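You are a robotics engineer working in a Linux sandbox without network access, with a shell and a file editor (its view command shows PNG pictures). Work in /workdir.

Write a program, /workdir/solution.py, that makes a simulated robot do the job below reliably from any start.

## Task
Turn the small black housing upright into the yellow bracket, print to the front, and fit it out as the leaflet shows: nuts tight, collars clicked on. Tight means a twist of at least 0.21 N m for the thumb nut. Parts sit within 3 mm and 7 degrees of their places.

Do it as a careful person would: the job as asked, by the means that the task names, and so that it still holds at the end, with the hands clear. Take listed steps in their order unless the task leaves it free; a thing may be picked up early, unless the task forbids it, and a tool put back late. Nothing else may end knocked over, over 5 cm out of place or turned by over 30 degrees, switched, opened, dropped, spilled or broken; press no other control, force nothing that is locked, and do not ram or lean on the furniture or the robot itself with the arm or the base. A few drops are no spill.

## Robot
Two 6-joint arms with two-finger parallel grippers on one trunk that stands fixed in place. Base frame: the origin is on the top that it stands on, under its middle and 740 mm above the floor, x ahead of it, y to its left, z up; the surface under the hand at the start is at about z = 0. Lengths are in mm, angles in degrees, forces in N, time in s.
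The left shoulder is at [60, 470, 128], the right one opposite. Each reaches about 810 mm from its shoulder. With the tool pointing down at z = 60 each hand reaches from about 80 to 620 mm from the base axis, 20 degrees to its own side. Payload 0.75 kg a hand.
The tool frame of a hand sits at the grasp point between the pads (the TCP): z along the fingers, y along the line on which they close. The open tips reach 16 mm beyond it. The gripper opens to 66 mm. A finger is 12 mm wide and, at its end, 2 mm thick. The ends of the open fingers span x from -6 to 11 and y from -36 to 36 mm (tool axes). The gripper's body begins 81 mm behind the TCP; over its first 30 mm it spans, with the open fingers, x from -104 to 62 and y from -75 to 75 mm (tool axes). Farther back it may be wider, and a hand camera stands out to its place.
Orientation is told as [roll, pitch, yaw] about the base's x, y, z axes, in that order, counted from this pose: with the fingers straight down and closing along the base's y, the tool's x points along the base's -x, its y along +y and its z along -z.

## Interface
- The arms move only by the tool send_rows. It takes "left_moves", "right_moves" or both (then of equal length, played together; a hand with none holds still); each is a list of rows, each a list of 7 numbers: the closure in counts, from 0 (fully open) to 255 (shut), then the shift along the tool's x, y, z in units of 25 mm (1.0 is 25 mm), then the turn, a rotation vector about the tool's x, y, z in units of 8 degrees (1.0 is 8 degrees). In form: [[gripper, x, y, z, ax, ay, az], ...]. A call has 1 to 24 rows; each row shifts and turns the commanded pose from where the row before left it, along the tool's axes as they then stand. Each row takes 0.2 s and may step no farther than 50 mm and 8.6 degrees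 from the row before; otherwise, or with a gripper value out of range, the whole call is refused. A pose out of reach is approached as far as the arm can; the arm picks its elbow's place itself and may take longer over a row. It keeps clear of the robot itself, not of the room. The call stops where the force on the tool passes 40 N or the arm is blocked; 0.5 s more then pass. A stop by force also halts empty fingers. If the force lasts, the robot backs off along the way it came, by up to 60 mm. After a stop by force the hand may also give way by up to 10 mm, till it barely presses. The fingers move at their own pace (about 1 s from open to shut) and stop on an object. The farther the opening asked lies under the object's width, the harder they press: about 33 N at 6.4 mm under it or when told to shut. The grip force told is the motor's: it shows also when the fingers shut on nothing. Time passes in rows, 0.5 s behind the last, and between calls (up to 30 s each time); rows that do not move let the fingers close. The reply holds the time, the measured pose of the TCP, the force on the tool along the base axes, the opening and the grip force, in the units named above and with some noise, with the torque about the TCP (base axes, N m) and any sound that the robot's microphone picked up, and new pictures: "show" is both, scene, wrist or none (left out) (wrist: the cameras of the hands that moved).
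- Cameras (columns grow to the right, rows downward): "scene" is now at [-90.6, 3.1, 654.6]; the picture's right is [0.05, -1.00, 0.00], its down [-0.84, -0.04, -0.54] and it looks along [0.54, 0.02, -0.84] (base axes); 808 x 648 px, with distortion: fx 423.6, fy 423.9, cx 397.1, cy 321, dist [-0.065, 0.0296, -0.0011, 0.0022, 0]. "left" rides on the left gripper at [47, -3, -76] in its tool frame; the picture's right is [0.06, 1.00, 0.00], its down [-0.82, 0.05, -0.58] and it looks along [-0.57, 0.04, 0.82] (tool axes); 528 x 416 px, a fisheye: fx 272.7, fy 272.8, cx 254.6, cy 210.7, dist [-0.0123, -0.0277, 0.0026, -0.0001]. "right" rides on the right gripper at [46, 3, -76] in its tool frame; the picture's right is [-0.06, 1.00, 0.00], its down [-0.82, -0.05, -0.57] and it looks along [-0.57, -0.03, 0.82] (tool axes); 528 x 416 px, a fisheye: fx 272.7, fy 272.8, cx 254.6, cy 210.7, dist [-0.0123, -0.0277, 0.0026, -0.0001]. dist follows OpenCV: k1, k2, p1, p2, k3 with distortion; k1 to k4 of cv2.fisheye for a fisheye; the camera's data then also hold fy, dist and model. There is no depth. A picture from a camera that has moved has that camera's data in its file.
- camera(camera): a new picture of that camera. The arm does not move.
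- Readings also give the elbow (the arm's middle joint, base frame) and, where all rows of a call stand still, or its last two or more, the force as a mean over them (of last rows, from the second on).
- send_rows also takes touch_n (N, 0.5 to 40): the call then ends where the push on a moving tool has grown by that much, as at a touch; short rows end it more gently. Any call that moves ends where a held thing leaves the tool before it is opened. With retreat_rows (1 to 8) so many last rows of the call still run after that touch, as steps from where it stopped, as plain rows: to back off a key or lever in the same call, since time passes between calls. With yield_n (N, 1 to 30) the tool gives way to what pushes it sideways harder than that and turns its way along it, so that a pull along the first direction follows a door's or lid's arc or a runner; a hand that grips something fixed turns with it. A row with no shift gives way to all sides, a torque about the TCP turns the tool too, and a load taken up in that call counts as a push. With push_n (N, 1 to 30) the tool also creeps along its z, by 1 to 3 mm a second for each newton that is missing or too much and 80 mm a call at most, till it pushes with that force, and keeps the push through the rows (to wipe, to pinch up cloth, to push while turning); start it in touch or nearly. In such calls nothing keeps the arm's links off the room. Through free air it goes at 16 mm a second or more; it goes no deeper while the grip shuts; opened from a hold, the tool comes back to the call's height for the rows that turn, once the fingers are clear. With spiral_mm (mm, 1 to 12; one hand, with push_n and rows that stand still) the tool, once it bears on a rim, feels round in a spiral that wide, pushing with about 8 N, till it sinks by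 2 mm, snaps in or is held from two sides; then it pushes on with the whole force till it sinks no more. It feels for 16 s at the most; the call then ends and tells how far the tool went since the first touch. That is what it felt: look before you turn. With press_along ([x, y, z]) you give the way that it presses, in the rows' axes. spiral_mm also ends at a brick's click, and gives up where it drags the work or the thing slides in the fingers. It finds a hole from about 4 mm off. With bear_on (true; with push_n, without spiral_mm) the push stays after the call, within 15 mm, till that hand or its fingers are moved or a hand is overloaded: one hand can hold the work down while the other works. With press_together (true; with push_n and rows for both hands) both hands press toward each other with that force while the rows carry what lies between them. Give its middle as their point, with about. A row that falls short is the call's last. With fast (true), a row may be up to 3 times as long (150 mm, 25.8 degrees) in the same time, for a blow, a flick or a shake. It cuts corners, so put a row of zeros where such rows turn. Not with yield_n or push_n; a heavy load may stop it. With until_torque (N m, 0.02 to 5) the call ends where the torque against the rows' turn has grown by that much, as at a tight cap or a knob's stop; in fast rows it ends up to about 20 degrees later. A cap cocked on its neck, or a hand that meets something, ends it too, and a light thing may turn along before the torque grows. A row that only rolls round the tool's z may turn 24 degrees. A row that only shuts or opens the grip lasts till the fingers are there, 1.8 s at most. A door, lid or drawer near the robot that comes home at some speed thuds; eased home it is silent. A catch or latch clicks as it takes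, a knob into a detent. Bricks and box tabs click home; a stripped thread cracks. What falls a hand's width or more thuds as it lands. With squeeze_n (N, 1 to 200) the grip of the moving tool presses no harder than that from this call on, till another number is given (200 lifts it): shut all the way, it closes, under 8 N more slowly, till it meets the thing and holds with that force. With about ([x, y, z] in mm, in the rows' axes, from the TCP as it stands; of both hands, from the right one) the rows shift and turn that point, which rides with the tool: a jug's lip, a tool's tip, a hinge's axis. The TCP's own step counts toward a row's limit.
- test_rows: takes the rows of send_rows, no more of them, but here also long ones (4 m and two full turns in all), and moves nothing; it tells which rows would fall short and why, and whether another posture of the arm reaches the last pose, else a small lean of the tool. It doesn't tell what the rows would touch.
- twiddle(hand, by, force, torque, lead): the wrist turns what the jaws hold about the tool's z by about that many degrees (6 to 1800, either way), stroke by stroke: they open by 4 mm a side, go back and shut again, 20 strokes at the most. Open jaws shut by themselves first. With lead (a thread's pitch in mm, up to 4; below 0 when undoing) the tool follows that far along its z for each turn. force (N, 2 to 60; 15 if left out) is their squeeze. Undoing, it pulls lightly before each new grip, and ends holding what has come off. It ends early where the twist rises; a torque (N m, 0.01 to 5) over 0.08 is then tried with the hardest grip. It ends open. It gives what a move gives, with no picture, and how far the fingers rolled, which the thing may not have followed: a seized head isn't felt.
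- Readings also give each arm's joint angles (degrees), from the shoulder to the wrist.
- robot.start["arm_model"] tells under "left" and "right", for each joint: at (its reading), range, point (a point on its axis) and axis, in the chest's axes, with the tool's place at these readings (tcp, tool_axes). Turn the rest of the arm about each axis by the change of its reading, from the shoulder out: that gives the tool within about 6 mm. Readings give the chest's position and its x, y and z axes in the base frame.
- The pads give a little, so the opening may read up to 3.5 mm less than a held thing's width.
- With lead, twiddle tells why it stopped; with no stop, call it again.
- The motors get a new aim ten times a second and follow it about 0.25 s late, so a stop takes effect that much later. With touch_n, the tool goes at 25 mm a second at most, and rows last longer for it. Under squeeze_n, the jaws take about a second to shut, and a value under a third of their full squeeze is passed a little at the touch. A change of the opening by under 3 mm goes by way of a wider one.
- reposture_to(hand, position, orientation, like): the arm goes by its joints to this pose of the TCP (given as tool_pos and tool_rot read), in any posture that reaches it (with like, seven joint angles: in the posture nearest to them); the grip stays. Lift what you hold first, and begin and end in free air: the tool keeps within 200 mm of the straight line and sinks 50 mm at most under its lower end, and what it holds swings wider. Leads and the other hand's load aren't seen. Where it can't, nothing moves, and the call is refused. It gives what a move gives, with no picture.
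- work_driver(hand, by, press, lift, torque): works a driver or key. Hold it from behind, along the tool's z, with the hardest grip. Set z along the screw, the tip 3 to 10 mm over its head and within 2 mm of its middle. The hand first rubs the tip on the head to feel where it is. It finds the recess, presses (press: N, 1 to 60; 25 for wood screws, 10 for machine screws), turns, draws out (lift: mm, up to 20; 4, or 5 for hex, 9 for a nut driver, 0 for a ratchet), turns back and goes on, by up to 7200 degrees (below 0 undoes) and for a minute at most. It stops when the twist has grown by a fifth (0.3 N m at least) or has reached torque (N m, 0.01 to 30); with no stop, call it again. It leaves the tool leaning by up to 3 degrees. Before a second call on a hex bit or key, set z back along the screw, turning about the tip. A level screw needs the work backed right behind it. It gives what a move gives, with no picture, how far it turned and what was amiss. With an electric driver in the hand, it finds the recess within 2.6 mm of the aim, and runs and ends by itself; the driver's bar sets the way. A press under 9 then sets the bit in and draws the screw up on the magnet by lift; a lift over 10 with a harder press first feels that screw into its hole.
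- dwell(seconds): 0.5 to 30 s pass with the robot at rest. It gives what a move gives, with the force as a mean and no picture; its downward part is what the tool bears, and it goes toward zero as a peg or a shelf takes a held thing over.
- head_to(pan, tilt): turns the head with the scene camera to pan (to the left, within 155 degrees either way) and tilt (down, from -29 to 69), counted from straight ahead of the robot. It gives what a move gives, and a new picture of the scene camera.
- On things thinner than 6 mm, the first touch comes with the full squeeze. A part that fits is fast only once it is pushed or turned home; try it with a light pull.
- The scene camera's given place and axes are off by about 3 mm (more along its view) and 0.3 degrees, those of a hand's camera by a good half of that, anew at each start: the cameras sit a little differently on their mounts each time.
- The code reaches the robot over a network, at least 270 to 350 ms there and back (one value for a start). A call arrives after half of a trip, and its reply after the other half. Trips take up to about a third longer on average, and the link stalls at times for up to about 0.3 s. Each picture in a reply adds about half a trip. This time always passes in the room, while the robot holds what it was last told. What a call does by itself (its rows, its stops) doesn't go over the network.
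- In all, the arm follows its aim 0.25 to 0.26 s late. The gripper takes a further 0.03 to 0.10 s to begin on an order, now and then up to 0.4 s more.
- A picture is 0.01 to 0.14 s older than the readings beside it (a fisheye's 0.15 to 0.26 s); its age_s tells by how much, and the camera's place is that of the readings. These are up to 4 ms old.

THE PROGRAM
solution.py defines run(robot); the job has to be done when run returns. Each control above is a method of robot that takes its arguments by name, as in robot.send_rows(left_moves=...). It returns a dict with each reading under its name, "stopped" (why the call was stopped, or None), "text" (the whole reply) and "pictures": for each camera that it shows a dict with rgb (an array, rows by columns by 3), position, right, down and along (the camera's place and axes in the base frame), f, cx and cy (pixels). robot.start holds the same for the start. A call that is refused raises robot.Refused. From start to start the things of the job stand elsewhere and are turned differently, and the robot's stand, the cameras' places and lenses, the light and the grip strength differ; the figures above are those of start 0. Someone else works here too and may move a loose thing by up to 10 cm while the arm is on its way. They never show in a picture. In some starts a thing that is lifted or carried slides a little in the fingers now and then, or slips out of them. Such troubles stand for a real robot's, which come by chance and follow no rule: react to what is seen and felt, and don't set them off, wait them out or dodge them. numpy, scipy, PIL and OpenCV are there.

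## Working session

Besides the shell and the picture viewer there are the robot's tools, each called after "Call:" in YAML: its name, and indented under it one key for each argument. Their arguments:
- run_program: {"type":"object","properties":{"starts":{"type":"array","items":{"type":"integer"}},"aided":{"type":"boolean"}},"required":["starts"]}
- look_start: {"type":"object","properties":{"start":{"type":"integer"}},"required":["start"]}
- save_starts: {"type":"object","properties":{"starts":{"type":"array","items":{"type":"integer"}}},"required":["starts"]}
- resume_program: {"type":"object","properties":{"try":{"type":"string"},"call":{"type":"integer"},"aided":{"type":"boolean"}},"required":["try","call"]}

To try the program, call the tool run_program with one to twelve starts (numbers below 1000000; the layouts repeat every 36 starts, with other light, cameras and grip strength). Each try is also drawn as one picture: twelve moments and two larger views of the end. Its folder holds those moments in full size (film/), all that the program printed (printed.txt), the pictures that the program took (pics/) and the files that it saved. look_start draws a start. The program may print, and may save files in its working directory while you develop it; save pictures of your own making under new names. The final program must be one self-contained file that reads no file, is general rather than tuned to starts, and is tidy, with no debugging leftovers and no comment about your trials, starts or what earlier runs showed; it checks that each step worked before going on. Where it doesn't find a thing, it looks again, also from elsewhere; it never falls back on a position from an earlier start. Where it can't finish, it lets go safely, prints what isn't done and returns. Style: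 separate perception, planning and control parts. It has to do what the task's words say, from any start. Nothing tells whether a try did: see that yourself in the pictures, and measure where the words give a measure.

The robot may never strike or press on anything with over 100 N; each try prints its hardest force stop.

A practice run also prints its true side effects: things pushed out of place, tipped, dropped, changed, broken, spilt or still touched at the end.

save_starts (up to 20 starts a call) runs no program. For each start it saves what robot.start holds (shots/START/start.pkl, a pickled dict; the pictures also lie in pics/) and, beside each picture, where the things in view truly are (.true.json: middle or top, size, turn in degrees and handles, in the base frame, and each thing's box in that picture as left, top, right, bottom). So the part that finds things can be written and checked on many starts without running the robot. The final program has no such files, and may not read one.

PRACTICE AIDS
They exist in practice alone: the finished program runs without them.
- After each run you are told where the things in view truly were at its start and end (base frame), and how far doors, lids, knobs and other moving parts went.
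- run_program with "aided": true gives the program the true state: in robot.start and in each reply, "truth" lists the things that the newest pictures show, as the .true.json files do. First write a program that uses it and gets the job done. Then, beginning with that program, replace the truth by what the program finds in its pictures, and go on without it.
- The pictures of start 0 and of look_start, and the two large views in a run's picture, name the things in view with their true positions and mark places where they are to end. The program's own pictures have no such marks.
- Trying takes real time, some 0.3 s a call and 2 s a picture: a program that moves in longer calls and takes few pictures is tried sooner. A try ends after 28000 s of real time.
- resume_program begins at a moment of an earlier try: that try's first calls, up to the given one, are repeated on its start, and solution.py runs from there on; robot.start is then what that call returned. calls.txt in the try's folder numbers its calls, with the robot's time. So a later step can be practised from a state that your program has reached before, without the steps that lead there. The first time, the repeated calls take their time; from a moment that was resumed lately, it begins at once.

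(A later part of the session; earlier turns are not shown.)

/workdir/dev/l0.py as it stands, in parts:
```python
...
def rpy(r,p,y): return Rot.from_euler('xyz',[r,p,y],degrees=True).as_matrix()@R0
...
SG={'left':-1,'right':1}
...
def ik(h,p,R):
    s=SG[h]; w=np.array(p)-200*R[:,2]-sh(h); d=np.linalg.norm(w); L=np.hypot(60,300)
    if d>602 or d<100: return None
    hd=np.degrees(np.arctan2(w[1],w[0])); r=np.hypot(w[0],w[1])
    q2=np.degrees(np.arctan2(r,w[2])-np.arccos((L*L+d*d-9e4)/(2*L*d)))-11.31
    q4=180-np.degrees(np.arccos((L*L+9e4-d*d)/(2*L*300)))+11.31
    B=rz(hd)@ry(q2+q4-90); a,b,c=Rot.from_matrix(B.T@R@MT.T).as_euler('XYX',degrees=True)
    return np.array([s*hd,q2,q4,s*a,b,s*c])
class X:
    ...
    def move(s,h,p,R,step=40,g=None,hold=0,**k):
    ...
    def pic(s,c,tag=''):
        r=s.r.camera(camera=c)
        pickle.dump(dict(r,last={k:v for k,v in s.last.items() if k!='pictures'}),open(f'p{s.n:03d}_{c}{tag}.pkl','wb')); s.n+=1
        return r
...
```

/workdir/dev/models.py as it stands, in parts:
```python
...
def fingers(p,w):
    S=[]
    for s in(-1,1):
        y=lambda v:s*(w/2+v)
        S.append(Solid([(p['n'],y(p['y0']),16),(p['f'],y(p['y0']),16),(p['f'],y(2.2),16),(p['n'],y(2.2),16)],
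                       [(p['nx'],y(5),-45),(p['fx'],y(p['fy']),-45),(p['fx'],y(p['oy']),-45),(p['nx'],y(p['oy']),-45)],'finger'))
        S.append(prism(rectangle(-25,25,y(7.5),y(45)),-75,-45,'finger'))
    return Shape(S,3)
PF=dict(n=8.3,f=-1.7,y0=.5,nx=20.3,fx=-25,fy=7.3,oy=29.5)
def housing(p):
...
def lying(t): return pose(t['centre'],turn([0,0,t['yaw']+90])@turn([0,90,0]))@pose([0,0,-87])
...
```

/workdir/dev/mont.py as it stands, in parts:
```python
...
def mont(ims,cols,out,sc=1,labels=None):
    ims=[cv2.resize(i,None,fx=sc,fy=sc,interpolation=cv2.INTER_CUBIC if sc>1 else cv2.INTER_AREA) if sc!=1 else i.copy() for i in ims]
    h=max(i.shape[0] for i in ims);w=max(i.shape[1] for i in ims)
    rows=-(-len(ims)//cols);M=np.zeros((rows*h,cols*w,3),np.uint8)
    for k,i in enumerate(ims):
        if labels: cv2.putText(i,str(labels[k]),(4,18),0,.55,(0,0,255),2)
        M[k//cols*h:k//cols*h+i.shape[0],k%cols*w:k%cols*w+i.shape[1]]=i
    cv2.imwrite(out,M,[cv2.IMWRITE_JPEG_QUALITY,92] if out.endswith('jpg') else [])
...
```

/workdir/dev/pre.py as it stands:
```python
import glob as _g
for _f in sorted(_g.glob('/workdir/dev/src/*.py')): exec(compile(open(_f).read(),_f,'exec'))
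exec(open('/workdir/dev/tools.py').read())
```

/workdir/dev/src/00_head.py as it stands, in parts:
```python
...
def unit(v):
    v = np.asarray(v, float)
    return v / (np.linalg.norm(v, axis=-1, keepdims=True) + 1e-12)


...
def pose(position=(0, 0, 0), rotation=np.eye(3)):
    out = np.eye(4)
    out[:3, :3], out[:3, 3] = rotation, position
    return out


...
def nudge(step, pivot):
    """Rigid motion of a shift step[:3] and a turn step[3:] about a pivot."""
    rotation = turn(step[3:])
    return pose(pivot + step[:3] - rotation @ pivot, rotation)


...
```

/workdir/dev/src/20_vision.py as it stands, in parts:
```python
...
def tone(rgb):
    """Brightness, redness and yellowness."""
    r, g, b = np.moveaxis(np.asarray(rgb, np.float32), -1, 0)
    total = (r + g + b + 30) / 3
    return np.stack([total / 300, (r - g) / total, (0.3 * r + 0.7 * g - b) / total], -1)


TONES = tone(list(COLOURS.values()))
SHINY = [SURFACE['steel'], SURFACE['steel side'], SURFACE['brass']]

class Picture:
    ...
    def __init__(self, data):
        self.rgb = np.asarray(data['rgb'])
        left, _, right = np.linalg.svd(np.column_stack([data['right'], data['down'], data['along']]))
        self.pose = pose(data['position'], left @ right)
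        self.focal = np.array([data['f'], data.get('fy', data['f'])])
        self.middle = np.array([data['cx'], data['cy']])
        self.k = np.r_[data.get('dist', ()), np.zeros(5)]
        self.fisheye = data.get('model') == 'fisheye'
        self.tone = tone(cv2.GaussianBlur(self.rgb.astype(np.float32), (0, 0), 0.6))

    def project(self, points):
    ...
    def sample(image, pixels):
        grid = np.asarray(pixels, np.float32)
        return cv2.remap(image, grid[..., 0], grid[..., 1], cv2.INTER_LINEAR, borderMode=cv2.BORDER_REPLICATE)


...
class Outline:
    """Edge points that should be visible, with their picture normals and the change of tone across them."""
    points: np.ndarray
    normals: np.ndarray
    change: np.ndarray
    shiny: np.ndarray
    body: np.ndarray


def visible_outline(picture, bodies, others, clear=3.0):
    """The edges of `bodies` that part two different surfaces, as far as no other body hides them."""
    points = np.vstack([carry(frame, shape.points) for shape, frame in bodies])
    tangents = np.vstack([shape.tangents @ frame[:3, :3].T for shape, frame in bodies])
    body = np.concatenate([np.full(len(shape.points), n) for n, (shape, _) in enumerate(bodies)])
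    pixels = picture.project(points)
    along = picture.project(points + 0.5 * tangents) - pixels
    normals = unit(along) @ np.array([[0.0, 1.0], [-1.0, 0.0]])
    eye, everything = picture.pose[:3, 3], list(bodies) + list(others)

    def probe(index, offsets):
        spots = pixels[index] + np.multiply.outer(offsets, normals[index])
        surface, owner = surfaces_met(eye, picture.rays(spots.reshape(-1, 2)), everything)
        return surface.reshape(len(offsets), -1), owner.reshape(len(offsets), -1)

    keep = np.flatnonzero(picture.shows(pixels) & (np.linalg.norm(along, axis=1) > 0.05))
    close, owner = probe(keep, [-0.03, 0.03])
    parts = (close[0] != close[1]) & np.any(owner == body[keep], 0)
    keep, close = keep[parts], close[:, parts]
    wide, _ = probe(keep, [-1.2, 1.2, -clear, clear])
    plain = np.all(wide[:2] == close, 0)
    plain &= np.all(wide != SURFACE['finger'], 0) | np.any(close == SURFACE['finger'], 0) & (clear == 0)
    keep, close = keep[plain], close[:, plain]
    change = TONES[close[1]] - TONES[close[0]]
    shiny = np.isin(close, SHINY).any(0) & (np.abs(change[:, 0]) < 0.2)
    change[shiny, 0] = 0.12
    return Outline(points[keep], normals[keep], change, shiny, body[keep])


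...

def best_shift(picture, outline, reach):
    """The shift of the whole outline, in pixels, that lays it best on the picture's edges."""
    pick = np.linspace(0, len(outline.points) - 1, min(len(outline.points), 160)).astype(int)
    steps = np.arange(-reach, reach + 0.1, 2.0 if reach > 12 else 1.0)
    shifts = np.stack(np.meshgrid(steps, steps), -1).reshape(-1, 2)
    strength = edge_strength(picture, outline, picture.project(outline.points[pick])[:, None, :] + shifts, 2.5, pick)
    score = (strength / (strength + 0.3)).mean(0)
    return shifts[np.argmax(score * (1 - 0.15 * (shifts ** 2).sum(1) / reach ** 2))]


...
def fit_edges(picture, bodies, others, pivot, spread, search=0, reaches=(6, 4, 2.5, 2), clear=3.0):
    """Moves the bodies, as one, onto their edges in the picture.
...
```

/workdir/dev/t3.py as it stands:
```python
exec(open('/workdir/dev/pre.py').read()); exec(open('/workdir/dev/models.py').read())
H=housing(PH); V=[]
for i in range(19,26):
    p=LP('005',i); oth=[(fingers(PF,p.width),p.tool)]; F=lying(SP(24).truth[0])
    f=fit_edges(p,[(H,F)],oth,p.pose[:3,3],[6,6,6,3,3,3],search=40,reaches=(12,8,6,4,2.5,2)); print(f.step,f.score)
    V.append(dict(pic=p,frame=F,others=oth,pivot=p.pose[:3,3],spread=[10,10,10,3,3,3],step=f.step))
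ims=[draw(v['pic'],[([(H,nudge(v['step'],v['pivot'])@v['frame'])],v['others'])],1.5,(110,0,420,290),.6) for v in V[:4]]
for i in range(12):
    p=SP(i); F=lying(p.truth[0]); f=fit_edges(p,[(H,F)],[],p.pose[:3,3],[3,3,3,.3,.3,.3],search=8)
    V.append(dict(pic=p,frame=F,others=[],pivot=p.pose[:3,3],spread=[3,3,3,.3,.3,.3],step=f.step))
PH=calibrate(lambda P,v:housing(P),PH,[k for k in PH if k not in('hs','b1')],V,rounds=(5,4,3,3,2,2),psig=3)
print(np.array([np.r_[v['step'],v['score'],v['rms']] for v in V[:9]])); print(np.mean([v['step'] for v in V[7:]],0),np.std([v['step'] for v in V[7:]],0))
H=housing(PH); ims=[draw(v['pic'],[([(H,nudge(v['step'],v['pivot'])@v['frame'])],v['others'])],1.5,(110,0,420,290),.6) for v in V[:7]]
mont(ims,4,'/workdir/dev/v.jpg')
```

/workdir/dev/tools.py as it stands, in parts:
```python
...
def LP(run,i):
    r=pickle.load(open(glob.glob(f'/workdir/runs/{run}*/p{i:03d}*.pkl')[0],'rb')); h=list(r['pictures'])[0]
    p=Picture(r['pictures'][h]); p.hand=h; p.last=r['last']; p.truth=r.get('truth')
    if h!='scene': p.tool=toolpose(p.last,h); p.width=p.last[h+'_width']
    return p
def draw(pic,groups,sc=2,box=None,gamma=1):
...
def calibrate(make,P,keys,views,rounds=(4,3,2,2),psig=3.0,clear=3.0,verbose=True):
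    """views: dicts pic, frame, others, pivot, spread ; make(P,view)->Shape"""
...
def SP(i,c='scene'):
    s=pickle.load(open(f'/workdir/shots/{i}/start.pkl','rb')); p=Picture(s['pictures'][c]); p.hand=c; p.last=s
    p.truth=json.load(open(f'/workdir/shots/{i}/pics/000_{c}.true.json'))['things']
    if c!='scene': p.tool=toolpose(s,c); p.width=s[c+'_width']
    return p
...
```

View /workdir/dev/v.jpg

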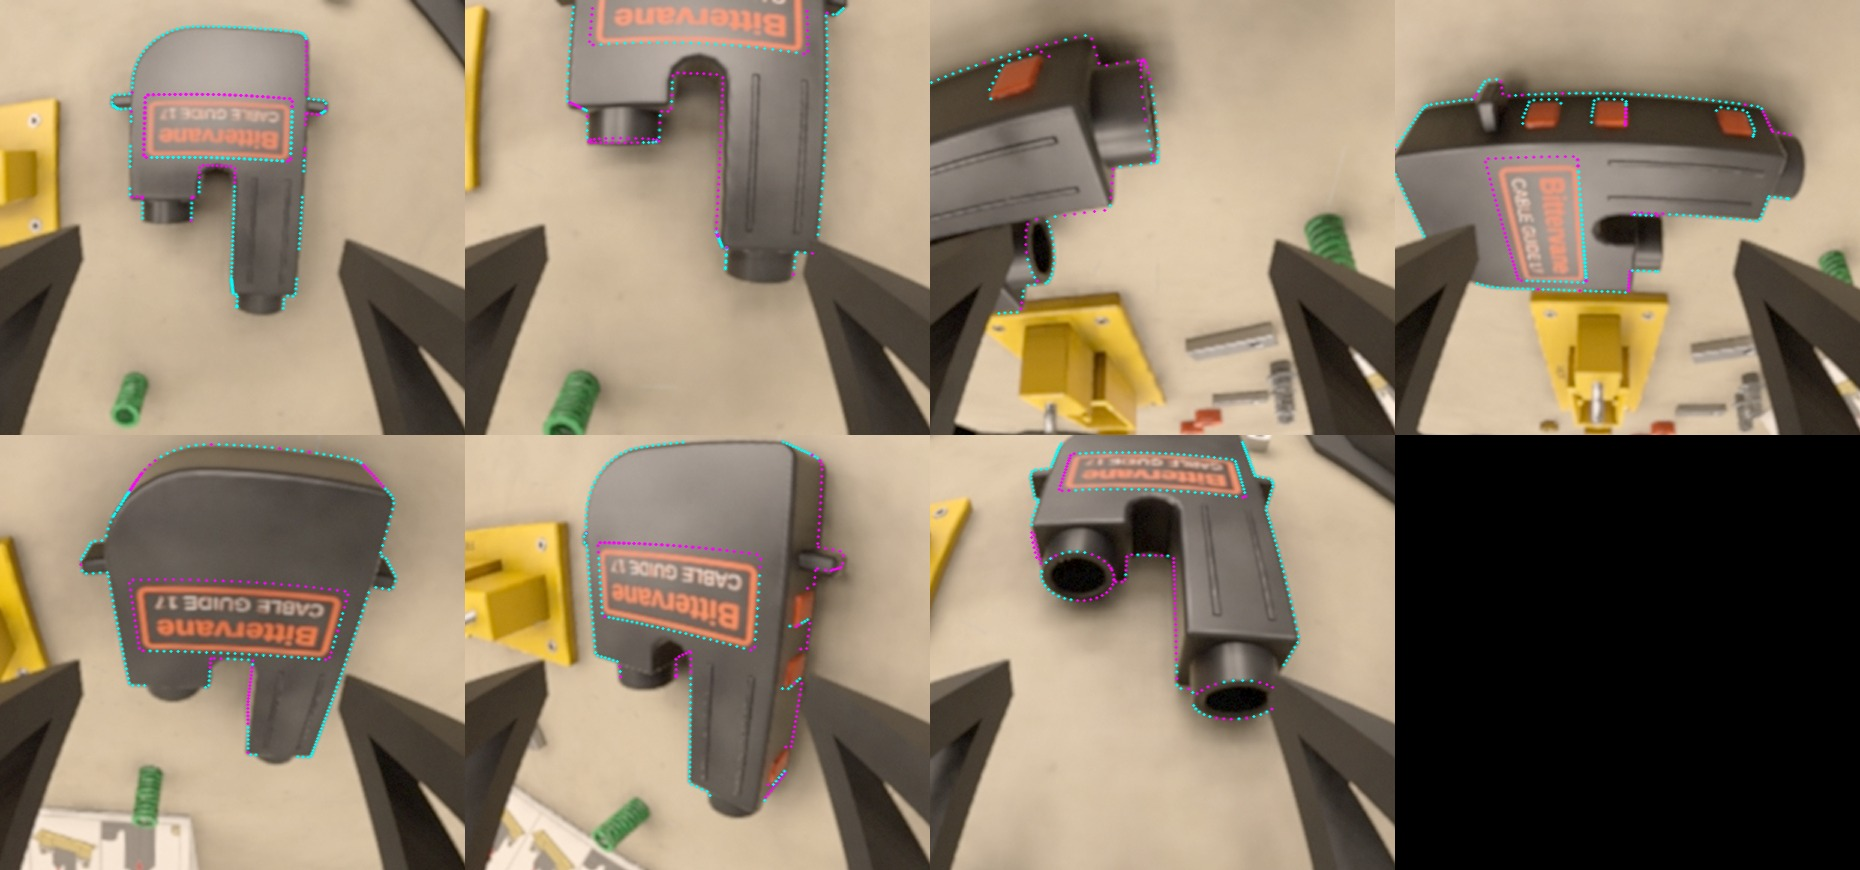

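```bash
cd /workdir/dev; python3 - <<'E'
s=open('src/20_vision.py').read()
s=s.replace('''TONES = tone(list(COLOURS.values()))
''','''PAINT = np.array(list(COLOURS.values()), float)
''')
s=s.replace('''        self.tone = tone(cv2.GaussianBlur(self.rgb.astype(np.float32), (0, 0), 0.6))
''','''        self.smooth = cv2.GaussianBlur(self.rgb.astype(np.float32), (0, 0), 0.6)
        self.tone = tone(self.smooth)
''')
s=s.replace('''    change: np.ndarray
    shiny: np.ndarray
''','''    change: np.ndarray  # direction in which the tone changes across the edge
    gauge: np.ndarray   # weights of red, green and blue that measure this change, 1 when in full
    shiny: np.ndarray   # whether one side is metal, which may be the brighter or the darker
''')
a=s.index('    change = TONES[close[1]]'); b=s.index('def best_shift')
s=s[:a]+'''    change = tone(PAINT[close[1]]) - tone(PAINT[close[0]])
    shiny = np.isin(close, SHINY).any(0) & (np.abs(change[:, 0]) < 0.2)
    change[shiny, 0] = 0.12
    middle = PAINT[close].mean(0)
    gauge = np.einsum('nkc,nc->nk', tone(middle[:, None] + np.eye(3)) - tone(middle)[:, None], unit(change))
    gauge /= np.linalg.norm(change, axis=1, keepdims=True) + 0.1
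    return Outline(points[keep], normals[keep], unit(change), gauge, shiny, body[keep])


def edge_strength(picture, outline, spots, span, pick=slice(None)):
    """How much the picture changes at `spots` (point, trial, 2) in the way that each edge should; 1 is in full."""
    def across(image, distance):
        step = distance * outline.normals[pick, None, :]
        return picture.sample(image, spots + step) - picture.sample(image, spots - step)

    shiny = outline.shiny[pick]
    amount = np.einsum('ntc,nc->nt', across(picture.smooth, span), outline.gauge[pick])
    seen = across(picture.tone, max(span, 1.6))
    darker = np.minimum(across(picture.tone[..., 0], span), 0) * shiny[:, None]
    amount -= 1800 * darker * outline.gauge[pick].mean(1, keepdims=True).clip(0)
    seen[shiny, :, 0] = np.abs(seen[shiny, :, 0])
    agreement = np.einsum('ntc,nc->nt', unit(seen), outline.change[pick])
    return np.maximum(amount, 0) * np.clip(2.5 * agreement - 0.75, 0, 1)


'''+s[b:]
open('src/20_vision.py','w').write(s)
E
sed -i "s/not in('hs','b1')/not in('hs','b1','rh')/" t3.py;  python3 t3.py | tail -12; python3 t2.py | head -19
```

```text
{'w': 49.99, 't': 16.82, 'r1': 7.97, 'r2': 36.2, 'hs': 84.0, 'ti': 10.9, 'si': -10.62, 'h1': 159.59, 'h2': 103.99, 'rb': 14.78, 'b1': 174.0, 'b2': 118.67, 'y1': 30.37, 'y2': -29.93, 'rh': 11.5, 'lw': 63.01, 'l0': 40.63, 'l1': 47.0, 'lt': 8.5, 'fy0': -40.74, 'fy1': 39.42, 'fz0': 45.12, 'fz1': 78.19, 'z1': 64.72, 'z2': 91.82, 'z3': 144.44, 'th': 7.28, 'tw': 6.66, 'tt': 2.52}
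sd {'w': 0.1, 't': 0.15, 'r1': 0.51, 'r2': 0.57, 'ti': 0.17, 'si': 0.32, 'h1': 0.2, 'h2': 0.25, 'rb': 0.1, 'b2': 0.18, 'y1': 0.17, 'y2': 0.18, 'lw': 0.21, 'l0': 0.29, 'l1': 0.26, 'lt': 0.39, 'fy0': 0.17, 'fy1': 0.2, 'fz0': 0.15, 'fz1': 0.16, 'z1': 0.49, 'z2': 0.51, 'z3': 0.7, 'th': 0.4, 'tw': 0.59, 'tt': 0.35}
[[14.49 -2.55  0.09  0.78  3.58  0.56  0.9   0.28]
 [ 4.27  0.75  0.88 -0.14  1.51  0.7   0.7   0.3 ]
 [-0.72  0.5   2.42  0.43  1.38  1.17  0.53  0.63]
 [ 1.57 -0.74  0.59  0.16  1.72  0.8   0.69  0.4 ]
 [ 8.8   2.78 -1.25  0.81  1.49  1.06  0.54  0.8 ]
 [10.31 -2.1   6.63  0.62  3.32 -0.03  0.64  0.69]
 [ 3.82 -1.07  3.82  0.14  0.59  0.33  0.52  0.79]
 [-0.81  0.09 -0.08  0.04  0.12 -0.05  0.88  0.19]
 [-0.1   0.03 -0.28 -0.01  0.    0.21  0.82  0.22]]
[ 0.1   0.43 -0.21  0.03 -0.02  0.07] [0.69 1.37 1.39 0.13 0.1  0.17]
{'W': 48.95, 'L': 134.24, 'T': 11.56, 'sa': 35.69, 'sb': 119.92, 'pw': 15.24, 'p0': 65.8, 'p1': 122.05, 'ph': 59.78, 'sy': 104.7, 'sh': 88.11, 'ww': 22.9, 'w0': 51.5, 'w1': 64.6, 'wh': 52.12, 'wh2': 52.0, 'wi': 20.0, 'sr': 3.63, 'scr': 3.73, 'g0': 12.0, 'g1': 15.0, 'gy0': 67.0, 'gy1': 77.0, 'gh': 64.0}
sd {'W': 0.07, 'L': 0.11, 'T': 0.23, 'sa': 0.07, 'sb': 0.11, 'pw': 0.11, 'p1': 0.14, 'ph': 0.2, 'sy': 0.09, 'sh': 0.2, 'sr': 0.04, 'scr': 0.04, 'ww': 0.2, 'wh': 0.34}
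[[ 2.    4.6  -2.11 -1.72 -1.81 -0.97  0.87  0.36]
 [ 5.12  4.7  -0.22  0.44 -0.41 -0.2   0.85  0.32]
 [ 2.52  3.93 -0.16 -1.26 -1.07 -0.63  0.8   0.34]
 [ 2.16  3.92  1.21 -1.32 -1.3  -0.96  0.9   0.27]
 [ 2.5   4.17 -3.58 -1.3  -1.46 -1.43  0.88  0.37]
 [ 3.88  6.61 -5.09 -1.76 -1.05 -1.96  0.83  0.34]
 [ 8.93  0.42  2.41  0.65  1.09  1.22  0.87  0.24]
 [ 7.29  3.83  0.85  0.84  1.62  1.3   0.84  0.3 ]
 [ 6.49  7.38  1.93  0.73  1.3   1.13  0.97  0.18]
 [14.12  0.77  0.55  0.34  1.87  0.72  0.84  0.39]
 [-0.62 -0.1   2.79  0.01 -0.06 -0.08  0.99  0.17]
 [ 1.15  0.84  0.37  0.09 -0.09 -0.1   1.    0.18]
 [ 1.9  -1.    1.03 -0.06 -0.26 -0.11  0.99  0.17]
 [ 2.15 -0.14  3.28 -0.16 -0.34  0.32  1.    0.16]
 [ 2.04  2.05  3.13  0.11 -0.39  0.16  0.99  0.25]
 [ 2.9  -1.83  0.23 -0.12 -0.29 -0.13  1.    0.12]]
[ 1.94  0.48  1.04  0.03 -0.21  0.03] [1.62 1.41 3.2  0.14 0.13 0.15]
```

```bash
cd /workdir/dev; cat >> t3.py <<'E'
ims=[draw(v['pic'],[([(H,nudge(v['step'],v['pivot'])@v['frame'])],v['others'])],2.6,b,.6) for v,b in ((V[2],(100,0,300,260)),(V[4],(140,0,390,260)),(V[6],(150,0,380,260)))]
mont(ims,3,'/workdir/dev/v.jpg')
E
python3 t3.py >/dev/null
```

```text
(no output)
```

View /workdir/dev/v.jpg

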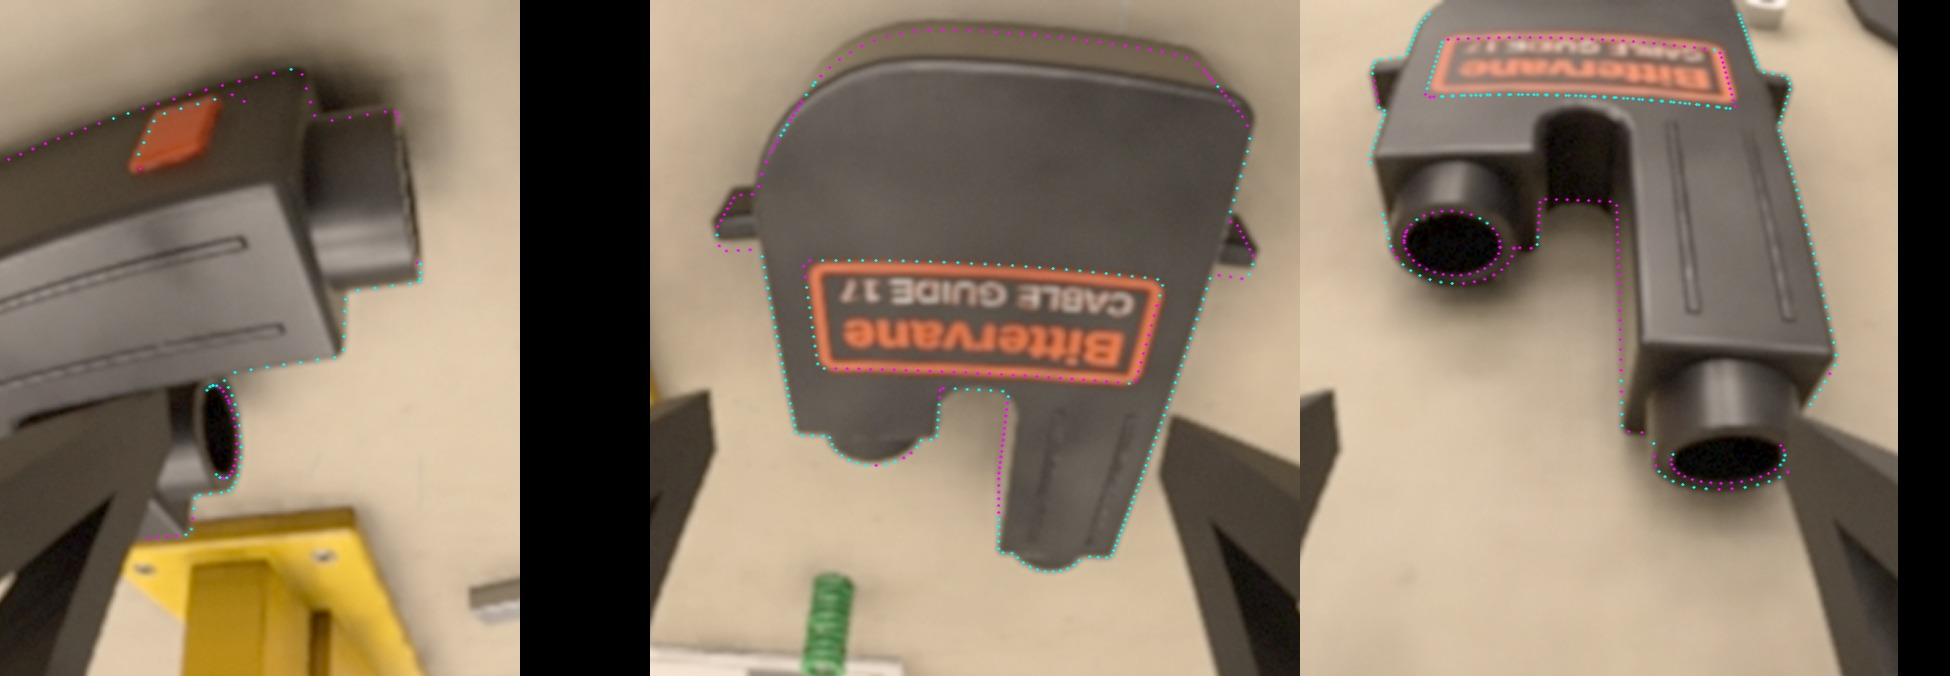

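```bash
cd /workdir/dev; cat > t3.py <<'E'
exec(open('/workdir/dev/pre.py').read()); exec(open('/workdir/dev/models.py').read())
PH.update(r1=8,r2=36,fy0=-40,fy1=40,fz0=45,fz1=78,l0=41,l1=47,lt=12)
H=housing(PH); V=[]
for i in range(19,26):
    p=LP('005',i); oth=[(fingers(PF,p.width),p.tool)]; F=lying(SP(24).truth[0])
    f=fit_edges(p,[(H,F)],oth,p.pose[:3,3],[6,6,6,3,3,3],search=40,reaches=(12,8,6,6,4,4,2.5,2)); print(f.step,f.score)
    V.append(dict(pic=p,frame=F,others=oth,pivot=p.pose[:3,3],spread=[10,10,10,3,3,3],step=f.step))
PH=calibrate(lambda P,v:housing(P),PH,[k for k in PH if k not in('hs','b1')],V,rounds=(6,6,6,6,5,5,4,4,3,3,2,2),psig=3)
print(np.array([np.r_[v['step'],v['score'],v['rms']] for v in V[:9]]))
H=housing(PH)
ims=[draw(v['pic'],[([(H,nudge(v['step'],v['pivot'])@v['frame'])],v['others'])],2.2,b,.6) for v,b in ((V[2],(100,0,300,260)),(V[4],(140,0,390,260)),(V[6],(150,0,380,260)))]
mont(ims,3,'/workdir/dev/v.jpg')
E
python3 t3.py
```

```text
[11.08 -3.45 -1.66  0.96  2.72  0.66] 0.8718385867286557
[ 2.82 -0.08 -0.98  0.13  0.91  0.81] 0.7202530939465418
[-0.48  0.87 -1.05 -0.48  1.35  1.05] 0.5594001736849505
[ 1.19 -1.91 -0.05  0.6   1.53  0.91] 0.7641674618206076
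[ 7.02  5.1  -4.57  0.07  0.65  0.82] 0.6160383593259331
[ 7.63 -3.29  3.4   0.53  2.57  0.85] 0.599373233585522
[ 3.93 -0.39  1.36 -0.02  0.71  0.48] 0.5118127908557264
{'w': 49.55, 't': 19.17, 'r1': 5.27, 'r2': 34.44, 'hs': 84.0, 'ti': 11.86, 'si': -11.48, 'h1': 159.76, 'h2': 104.08, 'rb': 15.01, 'b1': 174.0, 'b2': 119.05, 'y1': 29.99, 'y2': -30.74, 'rh': 14.77, 'lw': 63.77, 'l0': 40.11, 'l1': 46.52, 'lt': 8.99, 'fy0': -40.06, 'fy1': 39.6, 'fz0': 46.38, 'fz1': 79.44, 'z1': 63.24, 'z2': 91.33, 'z3': 142.09, 'th': 5.88, 'tw': 7.52, 'tt': 1.53}
sd {'w': 0.12, 't': 0.21, 'r1': 0.64, 'r2': 0.68, 'ti': 0.21, 'si': 0.41, 'h1': 0.23, 'h2': 0.29, 'rb': 0.17, 'b2': 0.2, 'y1': 0.24, 'y2': 0.28, 'rh': 0.39, 'lw': 0.23, 'l0': 0.34, 'l1': 0.32, 'lt': 0.43, 'fy0': 0.2, 'fy1': 0.2, 'fz0': 0.2, 'fz1': 0.2, 'z1': 0.49, 'z2': 0.39, 'z3': 0.39, 'th': 0.25, 'tw': 0.45, 'tt': 0.26}
[[ 3.07  0.08 -0.7   0.13  1.06  0.52  0.91  0.21]
 [ 0.61 -6.    0.47  2.03  0.43  0.56  0.76  0.32]
 [-2.25  2.68  1.24 -0.42  0.6   1.47  0.65  0.52]
 [-4.13  1.29 -2.39 -0.54  0.15  1.3   0.82  0.34]
 [ 4.84  4.66 -3.47  0.22  0.66  0.78  0.75  0.51]
 [ 4.35 -2.68  2.53  0.42  1.63  0.66  0.72  0.33]
 [ 4.04 -0.94  2.29  0.12  0.67  0.39  0.65  0.36]]
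```

```bash
cd /workdir; cat dev/l0.py > solution.py; cat >> solution.py <<'E'
def run(robot):
    x=X(robot); rng=np.random.default_rng(1)
    x.move('left',[250,400,250],rpy(0,0,0))
    x.move('right',[250,-400,250],rpy(0,0,0),hold=3)
    x.pic('scene')
    for h in('left','right'):
        s=-SG[h]; n=0
        x.move(h,[200,s*150,260],rpy(0,0,-s*90),hold=3); x.pic('scene','grip')
        while n<24:
            R=rpy(rng.uniform(-8,8),rng.uniform(-35,15),-s*rng.uniform(-40,150)); ang=rng.uniform(8,25); d=rng.uniform(170,330)
            v=np.array([-np.sin(np.radians(ang)),rng.uniform(-.3,.3),np.cos(np.radians(ang))])
            p=np.array([255,0,30.])-R@(v*d+[47,0,-76])
            q=ik(h,p,R)
            if q is None or p[2]<125 or q[4]>118 or q[4]<20 or p[0]>380 or (p-200*R[:,2])[0]<130: continue
            p0,Ra=x.cmd[h]
            if any(ik(h,p0+(p-p0)*t,Ra@Rot.from_rotvec(Rot.from_matrix(Ra.T@R).as_rotvec()*t).as_matrix()) is None for t in(.25,.5,.75)): continue
            if Rot.from_matrix(Ra.T@R).magnitude()>2: continue
            x.move(h,p,R,hold=4); x.pic(h,'cal'); n+=1
        x.move(h,[250,s*400,250],rpy(0,0,-s*45))
E
```

```text
(no output)
```

Call:
run_program:
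  starts: [3,34,28]

```text
start 3: the program ran to its end; ended at 190 s after 105 calls; force stops 0; side effects: none; picture: runs/006_start3/film.png
truly, at the start (base frame, mm): small black housing middle [247.0, 251.0, 19.0], turned -81.0 degrees; green spring middle [389.0, 38.0, 23.0], turned -15.0 degrees; white slider middle [182.0, -74.0, 7.0], turned 171.0 degrees; toe clamp middle [5.0, -102.0, 6.0], turned -51.0 degrees; grey hose spout middle [400.0, -310.0, 25.0], turned 180.0 degrees; toe clamp middle [387.0, -13.0, 6.0], turned 16.0 degrees; grey hose spout middle [88.0, -81.0, 25.0], turned 84.0 degrees; thumb nut middle [264.0, -223.0, 8.0], turned -111.0 degrees; orange collar middle [327.0, -221.0, 10.0], turned -70.0 degrees; thumb nut middle [219.0, -311.0, 8.0], turned -104.0 degrees; orange collar middle [286.0, -384.0, 10.0], turned -116.0 degrees; leaflet middle [574.0, -57.0, 133.0], turned -98.0 degrees
truly, at the end (base frame, mm): small black housing middle [247.0, 251.0, 19.0], turned -81.0 degrees; green spring middle [389.0, 38.0, 23.0], turned -15.0 degrees; white slider middle [182.0, -74.0, 7.0], turned 171.0 degrees; toe clamp middle [5.0, -102.0, 6.0], turned -51.0 degrees; grey hose spout middle [400.0, -310.0, 25.0], turned 180.0 degrees; toe clamp middle [387.0, -13.0, 6.0], turned 16.0 degrees; grey hose spout middle [88.0, -81.0, 25.0], turned 84.0 degrees; thumb nut middle [264.0, -223.0, 8.0], turned -111.0 degrees; orange collar middle [327.0, -221.0, 10.0], turned -70.0 degrees; thumb nut middle [219.0, -311.0, 8.0], turned -104.0 degrees; orange collar middle [286.0, -384.0, 10.0], turned -116.0 degrees
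5 265.4] err [ 1.1 -0.1 -2.9] rot [-0.6 -0.4 -0.3] F [-1.0, -5.8, -3.5] w 65.6  t 112.0
r cmd [ 194.2 -134.7  158.3] err [ 0.   1.4 -6.6] rot [-1.4  0.1  0.1] F [1.7, 3.8, 0.6] w 65.6  t 115.1
r cmd [266.2 -57.5 130.2] err [-0.8 -1.4 -1.6] rot [-0.5 -0.7  0.4] F [-1.7, -4.5, -0.8] w 65.6  t 120.1
r cmd [243.6  30.4 125.6] err [ 4.  -0.6 -2.9] rot [-0.8 -0.5 -0.5] F [-2.9, -7.0, -1.6] w 65.6  t 123.2
r cmd [239.8 -37.2 178.5] err [  2.7   1.6 -14. ] rot [-2.2  0.2 -0.5] F [2.1, 4.9, 1.8] w 65.6  t 126.5
r cmd [289.8  -4.5 179.4] err [-0.2 -0.  -2.2] rot [-0.8 -0.4 -0.3] F [-3.2, -5.4, -2.4] w 65.6  t 130.2
r cmd [200.7 -29.7 125.9] err [  2.6  -0.4 -11.5] rot [-1.9  0.1 -0.2] F [1.9, 4.4, -0.8] w 65.6  t 133.6
r cmd [291.3  -0.3 165.8] err [-1.7  0.2 -2.2] rot [-0.4 -0.2  0.1] F [-2.6, -5.5, -1.0] w 65.6  t 137.0
r cmd [199.  -64.  167.9] err [ 2.7  1.4 -9.9] rot [-1.9 -0.  -0. ] F [1.4, 4.6, 0.9] w 65.6  t 140.7
r cmd [203.6  31.5 185.9] err [ 0.3  1.1 -2.9] rot [-0.6 -0.5  0.2] F [-1.1, -6.3, -2.6] w 65.6  t 144.2
r cmd [219.7 -48.3 164.7] err [  1.5   1.3 -12.6] rot [-2.   0.2 -0.4] F [0.8, 4.1, 0.2] w 65.6  t 147.3
r cmd [278.1 -51.8 135. ] err [ 0.2  0.7 -9.8] rot [-1.5 -0.1 -0. ] F [1.2, 3.5, 0.6] w 65.6  t 150.1
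r cmd [ 254.  -110.1  230.5] err [  0.5   1.5 -11.8] rot [-1.8  0.2  0.5] F [-0.2, -1.0, -1.6] w 65.6  t 153.5
r cmd [186.7  27.6 142.6] err [ 1.  -1.3 -2.8] rot [-0.8 -0.5 -0.3] F [-1.1, -5.7, -1.7] w 65.6  t 156.5
r cmd [189.9  -7.5 164.2] err [ -0.4   3.8 -15.5] rot [-1.8 -0.3  0.2] F [0.8, 4.5, 1.3] w 65.6  t 159.1
r cmd [ 208.8 -121.7  249.1] err [-1.2  4.8 -7.9] rot [-1.2 -0.3  0.2] F [0.7, 4.4, 1.7] w 65.6  t 162.1
r cmd [270.6 -47.3 162. ] err [-1.7 -1.6 -2.3] rot [-0.5 -0.5 -0.1] F [-2.5, -3.0, -1.1] w 65.6  t 166.4
r cmd [258.  -98.9 205.6] err [ -0.8   0.9 -14.8] rot [-1.8  0.9  0. ] F [-0.4, 1.2, -1.6] w 65.6  t 170.0
r cmd [ 317.3 -164.2  189.4] err [ 2.8  2.4 -8.4] rot [-1.3  0.4 -0.1] F [2.8, 3.2, 1.1] w 65.6  t 172.7
r cmd [216.3 -42.2 150.1] err [ 1.  -2.9 -2.2] rot [-0.5 -0.6 -0.1] F [-0.7, -5.4, -0.8] w 65.6  t 177.6
r cmd [224.5 -15.8 160.6] err [ 0.6 -2.4 -2.7] rot [-0.4 -0.5 -0.4] F [-1.2, -4.6, -0.9] w 65.6  t 180.3
r cmd [194.  -18.9 251.5] err [ 2.1 -0.4 -2.4] rot [-0.4 -0.6 -0.3] F [-1.9, -7.5, -3.1] w 65.6  t 183.3
r cmd [152.7 -36.  226.9] err [  2.4   2.7 -13.8] rot [-2.  -0.2  0. ] F [0.7, 4.5, 0.6] w 65.6  t 186.7
r cmd [ 250. -400.  250.] err [ 0.8  2.9 -0.7] rot [0.2 0.1 0.2] F [2.2, 0.8, 0.5] w 65.6  t 190.0

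start 34: the program ran to its end; ended at 190 s after 105 calls; force stops 0; side effects: none; picture: runs/006_start34/film.png
truly, at the start (base frame, mm): small black housing middle [150.0, 248.0, 19.0], turned -75.0 degrees; green spring middle [451.0, 86.0, 23.0], turned 166.0 degrees; white slider middle [327.0, 289.0, 7.0], turned 84.0 degrees; toe clamp middle [110.0, -128.0, 6.0], turned 58.0 degrees; grey hose spout middle [357.0, -311.0, 25.0], turned -98.0 degrees; toe clamp middle [428.0, -64.0, 6.0], turned -31.0 degrees; grey hose spout middle [388.0, 67.0, 25.0], turned 11.0 degrees; thumb nut middle [216.0, -235.0, 8.0], turned -107.0 degrees; orange collar middle [398.0, -179.0, 10.0], turned -74.0 degrees; thumb nut middle [192.0, -324.0, 8.0], turned 101.0 degrees; orange collar middle [291.0, -334.0, 10.0], turned -72.0 degrees; leaflet middle [601.0, 94.0, 133.0], turned -93.0 degrees
truly, at the end (base frame, mm): small black housing middle [150.0, 248.0, 19.0], turned -75.0 degrees; green spring middle [451.0, 86.0, 23.0], turned 166.0 degrees; white slider middle [327.0, 289.0, 7.0], turned 84.0 degrees; toe clamp middle [110.0, -128.0, 6.0], turned 58.0 degrees; grey hose spout middle [357.0, -311.0, 25.0], turned -98.0 degrees; toe clamp middle [428.0, -64.0, 6.0], turned -31.0 degrees; grey hose spout middle [388.0, 67.0, 25.0], turned 11.0 degrees; thumb nut middle [216.0, -235.0, 8.0], turned -107.0 degrees; orange collar middle [398.0, -179.0, 10.0], turned -74.0 degrees; thumb nut middle [192.0, -324.0, 8.0], turned 101.0 degrees; orange collar middle [291.0, -334.0, 10.0], turned -72.0 degrees
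52.5 265.4] err [ 0.1 -2.7  0.1] rot [ 0.2 -0.8  0.1] F [-1.2, -4.8, -3.2] w 66.1  t 112.0
r cmd [ 194.2 -134.7  158.3] err [ 2.   1.  -5.2] rot [-0.8  0.   0.1] F [2.6, 3.1, 0.1] w 66.1  t 115.2
r cmd [266.2 -57.5 130.2] err [-1.3 -1.4  1.4] rot [ 0.1 -0.5  0.4] F [-2.6, -4.5, -1.4] w 66.1  t 120.1
r cmd [243.6  30.4 125.6] err [ 3.2 -1.6  0.4] rot [-0.3 -0.4 -0.4] F [-4.2, -8.2, -1.8] w 66.1  t 123.2
r cmd [239.8 -37.2 178.5] err [  0.8   2.1 -12.7] rot [-1.5  0.5 -0.3] F [2.2, 5.0, 0.0] w 66.1  t 126.5
r cmd [289.8  -4.5 179.4] err [-0.9 -0.6  2.1] rot [-0.1 -0.7 -0.2] F [-3.6, -5.8, -3.5] w 66.1  t 130.2
r cmd [200.7 -29.7 125.9] err [ 1.7  1.2 -8.9] rot [-1.4  0.1 -0.1] F [0.9, 4.2, -0.2] w 66.1  t 133.6
r cmd [291.3  -0.3 165.8] err [-1.7 -0.3  1.1] rot [-0.2 -0.2 -0.2] F [-2.5, -5.5, -1.7] w 66.1  t 136.9
r cmd [199.  -64.  167.9] err [ 0.9  1.9 -8.1] rot [-1.4 -0.2 -0.1] F [1.2, 3.7, 0.3] w 66.1  t 140.6
r cmd [203.6  31.5 185.9] err [-0.8  0.6  1.1] rot [-0.2 -0.7  0.1] F [-2.2, -8.1, -3.3] w 66.1  t 144.1
r cmd [219.7 -48.3 164.7] err [  0.1   3.3 -11.6] rot [-1.7  0.2 -0.4] F [0.3, 5.5, 0.5] w 66.1  t 147.2
r cmd [278.1 -51.8 135. ] err [-0.2  1.8 -9.1] rot [-1.3  0.2 -0.2] F [0.9, 4.1, -0.4] w 66.1  t 149.9
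r cmd [ 254.  -110.1  230.5] err [ -0.6   1.6 -10.9] rot [-1.3  0.3  0.3] F [-0.9, -1.2, -2.2] w 66.1  t 153.3
r cmd [186.7  27.6 142.6] err [ 0.7 -3.2 -0.3] rot [-0.3 -0.2 -0.2] F [-0.7, -5.7, -0.6] w 66.1  t 156.4
r cmd [189.9  -7.5 164.2] err [  0.6   4.  -13.5] rot [-1.4 -0.3  0.1] F [1.5, 6.1, 0.7] w 66.1  t 158.9
r cmd [ 208.8 -121.7  249.1] err [-0.6  6.  -7. ] rot [-1.   0.   0.3] F [1.8, 3.9, 1.4] w 66.1  t 161.8
r cmd [270.6 -47.3 162. ] err [-3.1 -2.4  0.8] rot [-0.2 -0.4 -0.1] F [-2.2, -2.6, -1.1] w 66.1  t 166.1
r cmd [258.  -98.9 205.6] err [  0.8  -0.1 -13.4] rot [-1.6  0.8 -0.2] F [0.9, 1.0, -2.7] w 66.1  t 169.6
r cmd [ 317.3 -164.2  189.4] err [ 1.5  1.4 -8.9] rot [-0.7  0.4  0.1] F [4.7, 3.4, 1.0] w 66.1  t 172.3
r cmd [216.3 -42.2 150.1] err [ 0.2 -2.8  0.7] rot [ 0.2 -0.6 -0.1] F [-1.5, -4.4, -0.6] w 66.1  t 177.3
r cmd [224.5 -15.8 160.6] err [-0.3 -2.7  0.4] rot [-0.1 -0.1 -0.4] F [-1.3, -4.9, -1.4] w 66.1  t 180.0
r cmd [194.  -18.9 251.5] err [ 1.2 -0.7  0.3] rot [-0.1 -0.7 -0.3] F [-1.6, -7.3, -3.5] w 66.1  t 182.9
r cmd [152.7 -36.  226.9] err [  0.1   2.3 -10.7] rot [-1.4 -0.3  0.1] F [0.6, 5.8, 1.5] w 66.1  t 186.2
r cmd [ 250. -400.  250.] err [ 3.6  3.5 -0.8] rot [0.7 0.1 0.2] F [1.9, 1.2, 1.6] w 66.1  t 189.5

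start 28: the program ran to its end; ended at 194 s after 105 calls; force stops 0; side effects: none; picture: runs/006_start28/film.png
truly, at the start (base frame, mm): small black housing middle [214.0, 233.0, 19.0], turned -85.0 degrees; green spring middle [339.0, 148.0, 23.0], turned 69.0 degrees; white slider middle [141.0, 351.0, 7.0], turned -153.0 degrees; toe clamp middle [257.0, -446.0, 6.0], turned -60.0 degrees; grey hose spout middle [232.0, -344.0, 25.0], turned -115.0 degrees; toe clamp middle [404.0, -80.0, 6.0], turned -130.0 degrees; grey hose spout middle [350.0, -165.0, 25.0], turned -148.0 degrees; thumb nut middle [69.0, -246.0, 8.0], turned -85.0 degrees; orange collar middle [241.0, -193.0, 10.0], turned -128.0 degrees; thumb nut middle [174.0, -223.0, 8.0], turned -66.0 degrees; orange collar middle [368.0, -286.0, 10.0], turned -50.0 degrees; leaflet middle [597.0, -9.0, 133.0], turned -85.0 degrees
truly, at the end (base frame, mm): small black housing middle [214.0, 233.0, 19.0], turned -85.0 degrees; green spring middle [339.0, 148.0, 23.0], turned 69.0 degrees; white slider middle [141.0, 351.0, 7.0], turned -153.0 degrees; toe clamp middle [257.0, -446.0, 6.0], turned -60.0 degrees; grey hose spout middle [232.0, -344.0, 25.0], turned -115.0 degrees; toe clamp middle [404.0, -80.0, 6.0], turned -130.0 degrees; grey hose spout middle [350.0, -165.0, 25.0], turned -148.0 degrees; thumb nut middle [69.0, -246.0, 8.0], turned -85.0 degrees; orange collar middle [241.0, -193.0, 10.0], turned -128.0 degrees; thumb nut middle [174.0, -223.0, 8.0], turned -66.0 degrees; orange collar middle [368.0, -286.0, 10.0], turned -50.0 degrees
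52.5 265.4] err [ 1.3 -1.8  1.8] rot [ 0.1 -0.8 -0. ] F [-1.3, -6.3, -3.6] w 65.9  t 114.3
r cmd [ 194.2 -134.7  158.3] err [ 1.1  1.3 -4.8] rot [-1.   0.3  0.2] F [1.5, 3.3, 0.1] w 65.9  t 117.5
r cmd [266.2 -57.5 130.2] err [-1.2 -1.2  1.3] rot [-0.1 -0.4  0.5] F [-2.1, -4.3, -0.8] w 65.9  t 122.5
r cmd [243.6  30.4 125.6] err [ 2.5 -1.6  2.1] rot [-0.  -0.5 -0.2] F [-3.2, -5.7, -1.6] w 65.9  t 125.7
r cmd [239.8 -37.2 178.5] err [  2.6   0.7 -12.8] rot [-1.8  0.2 -0.5] F [2.8, 5.1, 1.4] w 65.9  t 129.1
r cmd [289.8  -4.5 179.4] err [-0.6 -1.1  2.9] rot [-0.  -0.5 -0. ] F [-2.0, -2.1, -1.1] w 65.9  t 132.9
r cmd [200.7 -29.7 125.9] err [ 1.4 -0.7 -9.9] rot [-1.4 -0.1 -0.1] F [2.1, 3.4, -0.6] w 65.9  t 136.3
r cmd [291.3  -0.3 165.8] err [-1.2 -0.7  2. ] rot [ 0.3 -0.1 -0.2] F [-3.0, -5.4, -1.3] w 65.9  t 139.7
r cmd [199.  -64.  167.9] err [ 1.4  2.  -9.3] rot [-1.4 -0.2  0. ] F [1.5, 4.6, 0.8] w 65.9  t 143.5
r cmd [203.6  31.5 185.9] err [-1.3 -0.6  1.2] rot [ 0.1 -0.8  0.3] F [-3.0, -7.3, -2.8] w 65.9  t 147.1
r cmd [219.7 -48.3 164.7] err [  1.    0.3 -11.5] rot [-1.8 -0.  -0.5] F [1.9, 4.8, 0.0] w 65.9  t 150.2
r cmd [278.1 -51.8 135. ] err [ -0.2   0.  -10.1] rot [-1.4  0.1 -0.3] F [2.2, 4.6, -0.2] w 65.9  t 153.0
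r cmd [ 254.  -110.1  230.5] err [ 0.4  1.1 -8.6] rot [-1.2  0.1  0.2] F [-0.6, -1.0, -3.0] w 65.9  t 156.4
r cmd [186.7  27.6 142.6] err [ 1.5 -4.3 -0.1] rot [-0.4 -0.4 -0.1] F [-0.4, -5.4, -1.1] w 65.9  t 159.6
r cmd [189.9  -7.5 164.2] err [ -0.3   1.1 -15.5] rot [-1.4 -0.3 -0. ] F [0.9, 6.2, 0.6] w 65.9  t 162.2
r cmd [ 208.8 -121.7  249.1] err [-1.6  3.6 -8.8] rot [-0.9 -0.2  0.3] F [2.1, 4.0, 2.1] w 65.9  t 165.2
r cmd [270.6 -47.3 162. ] err [-1.2 -1.   2.5] rot [-0.1 -0.4  0.1] F [-2.8, -3.5, -0.9] w 65.9  t 169.6
r cmd [258.  -98.9 205.6] err [ -1.1   0.8 -13.9] rot [-1.5  1.  -0.1] F [0.6, 0.0, -2.1] w 65.9  t 173.1
r cmd [ 317.3 -164.2  189.4] err [ 1.8  0.1 -9.9] rot [-1.   0.6  0. ] F [4.2, 3.5, 1.0] w 65.9  t 175.9
r cmd [216.3 -42.2 150.1] err [-1.3 -2.4  0.7] rot [ 0.2 -0.7  0.2] F [-1.5, -3.4, -0.7] w 65.9  t 180.9
r cmd [224.5 -15.8 160.6] err [-0.3 -2.7  1.1] rot [ 0.1 -0.2 -0.2] F [-2.1, -3.9, -1.4] w 65.9  t 183.7
r cmd [194.  -18.9 251.5] err [ 0.7 -1.3  1.9] rot [ 0.2 -1.  -0.4] F [-2.1, -7.0, -3.6] w 65.9  t 186.7
r cmd [152.7 -36.  226.9] err [  0.    1.8 -12.9] rot [-1.5 -0.1  0.2] F [1.4, 4.7, 1.0] w 65.9  t 190.1
r cmd [ 250. -400.  250.] err [ 2.8  4.6 -2.1] rot [0.7 0.  0.1] F [2.3, 1.6, 1.1] w 65.9  t 193.6
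```

```bash
cd /workdir; ls runs; grep -h -v "w 6[56].. *t [0-9.]*$" runs/*start3/printed.txt | cut -c1-250 | head
```

```text
002_start1
004_start0
005_start24
006_start28
006_start3
006_start34
```

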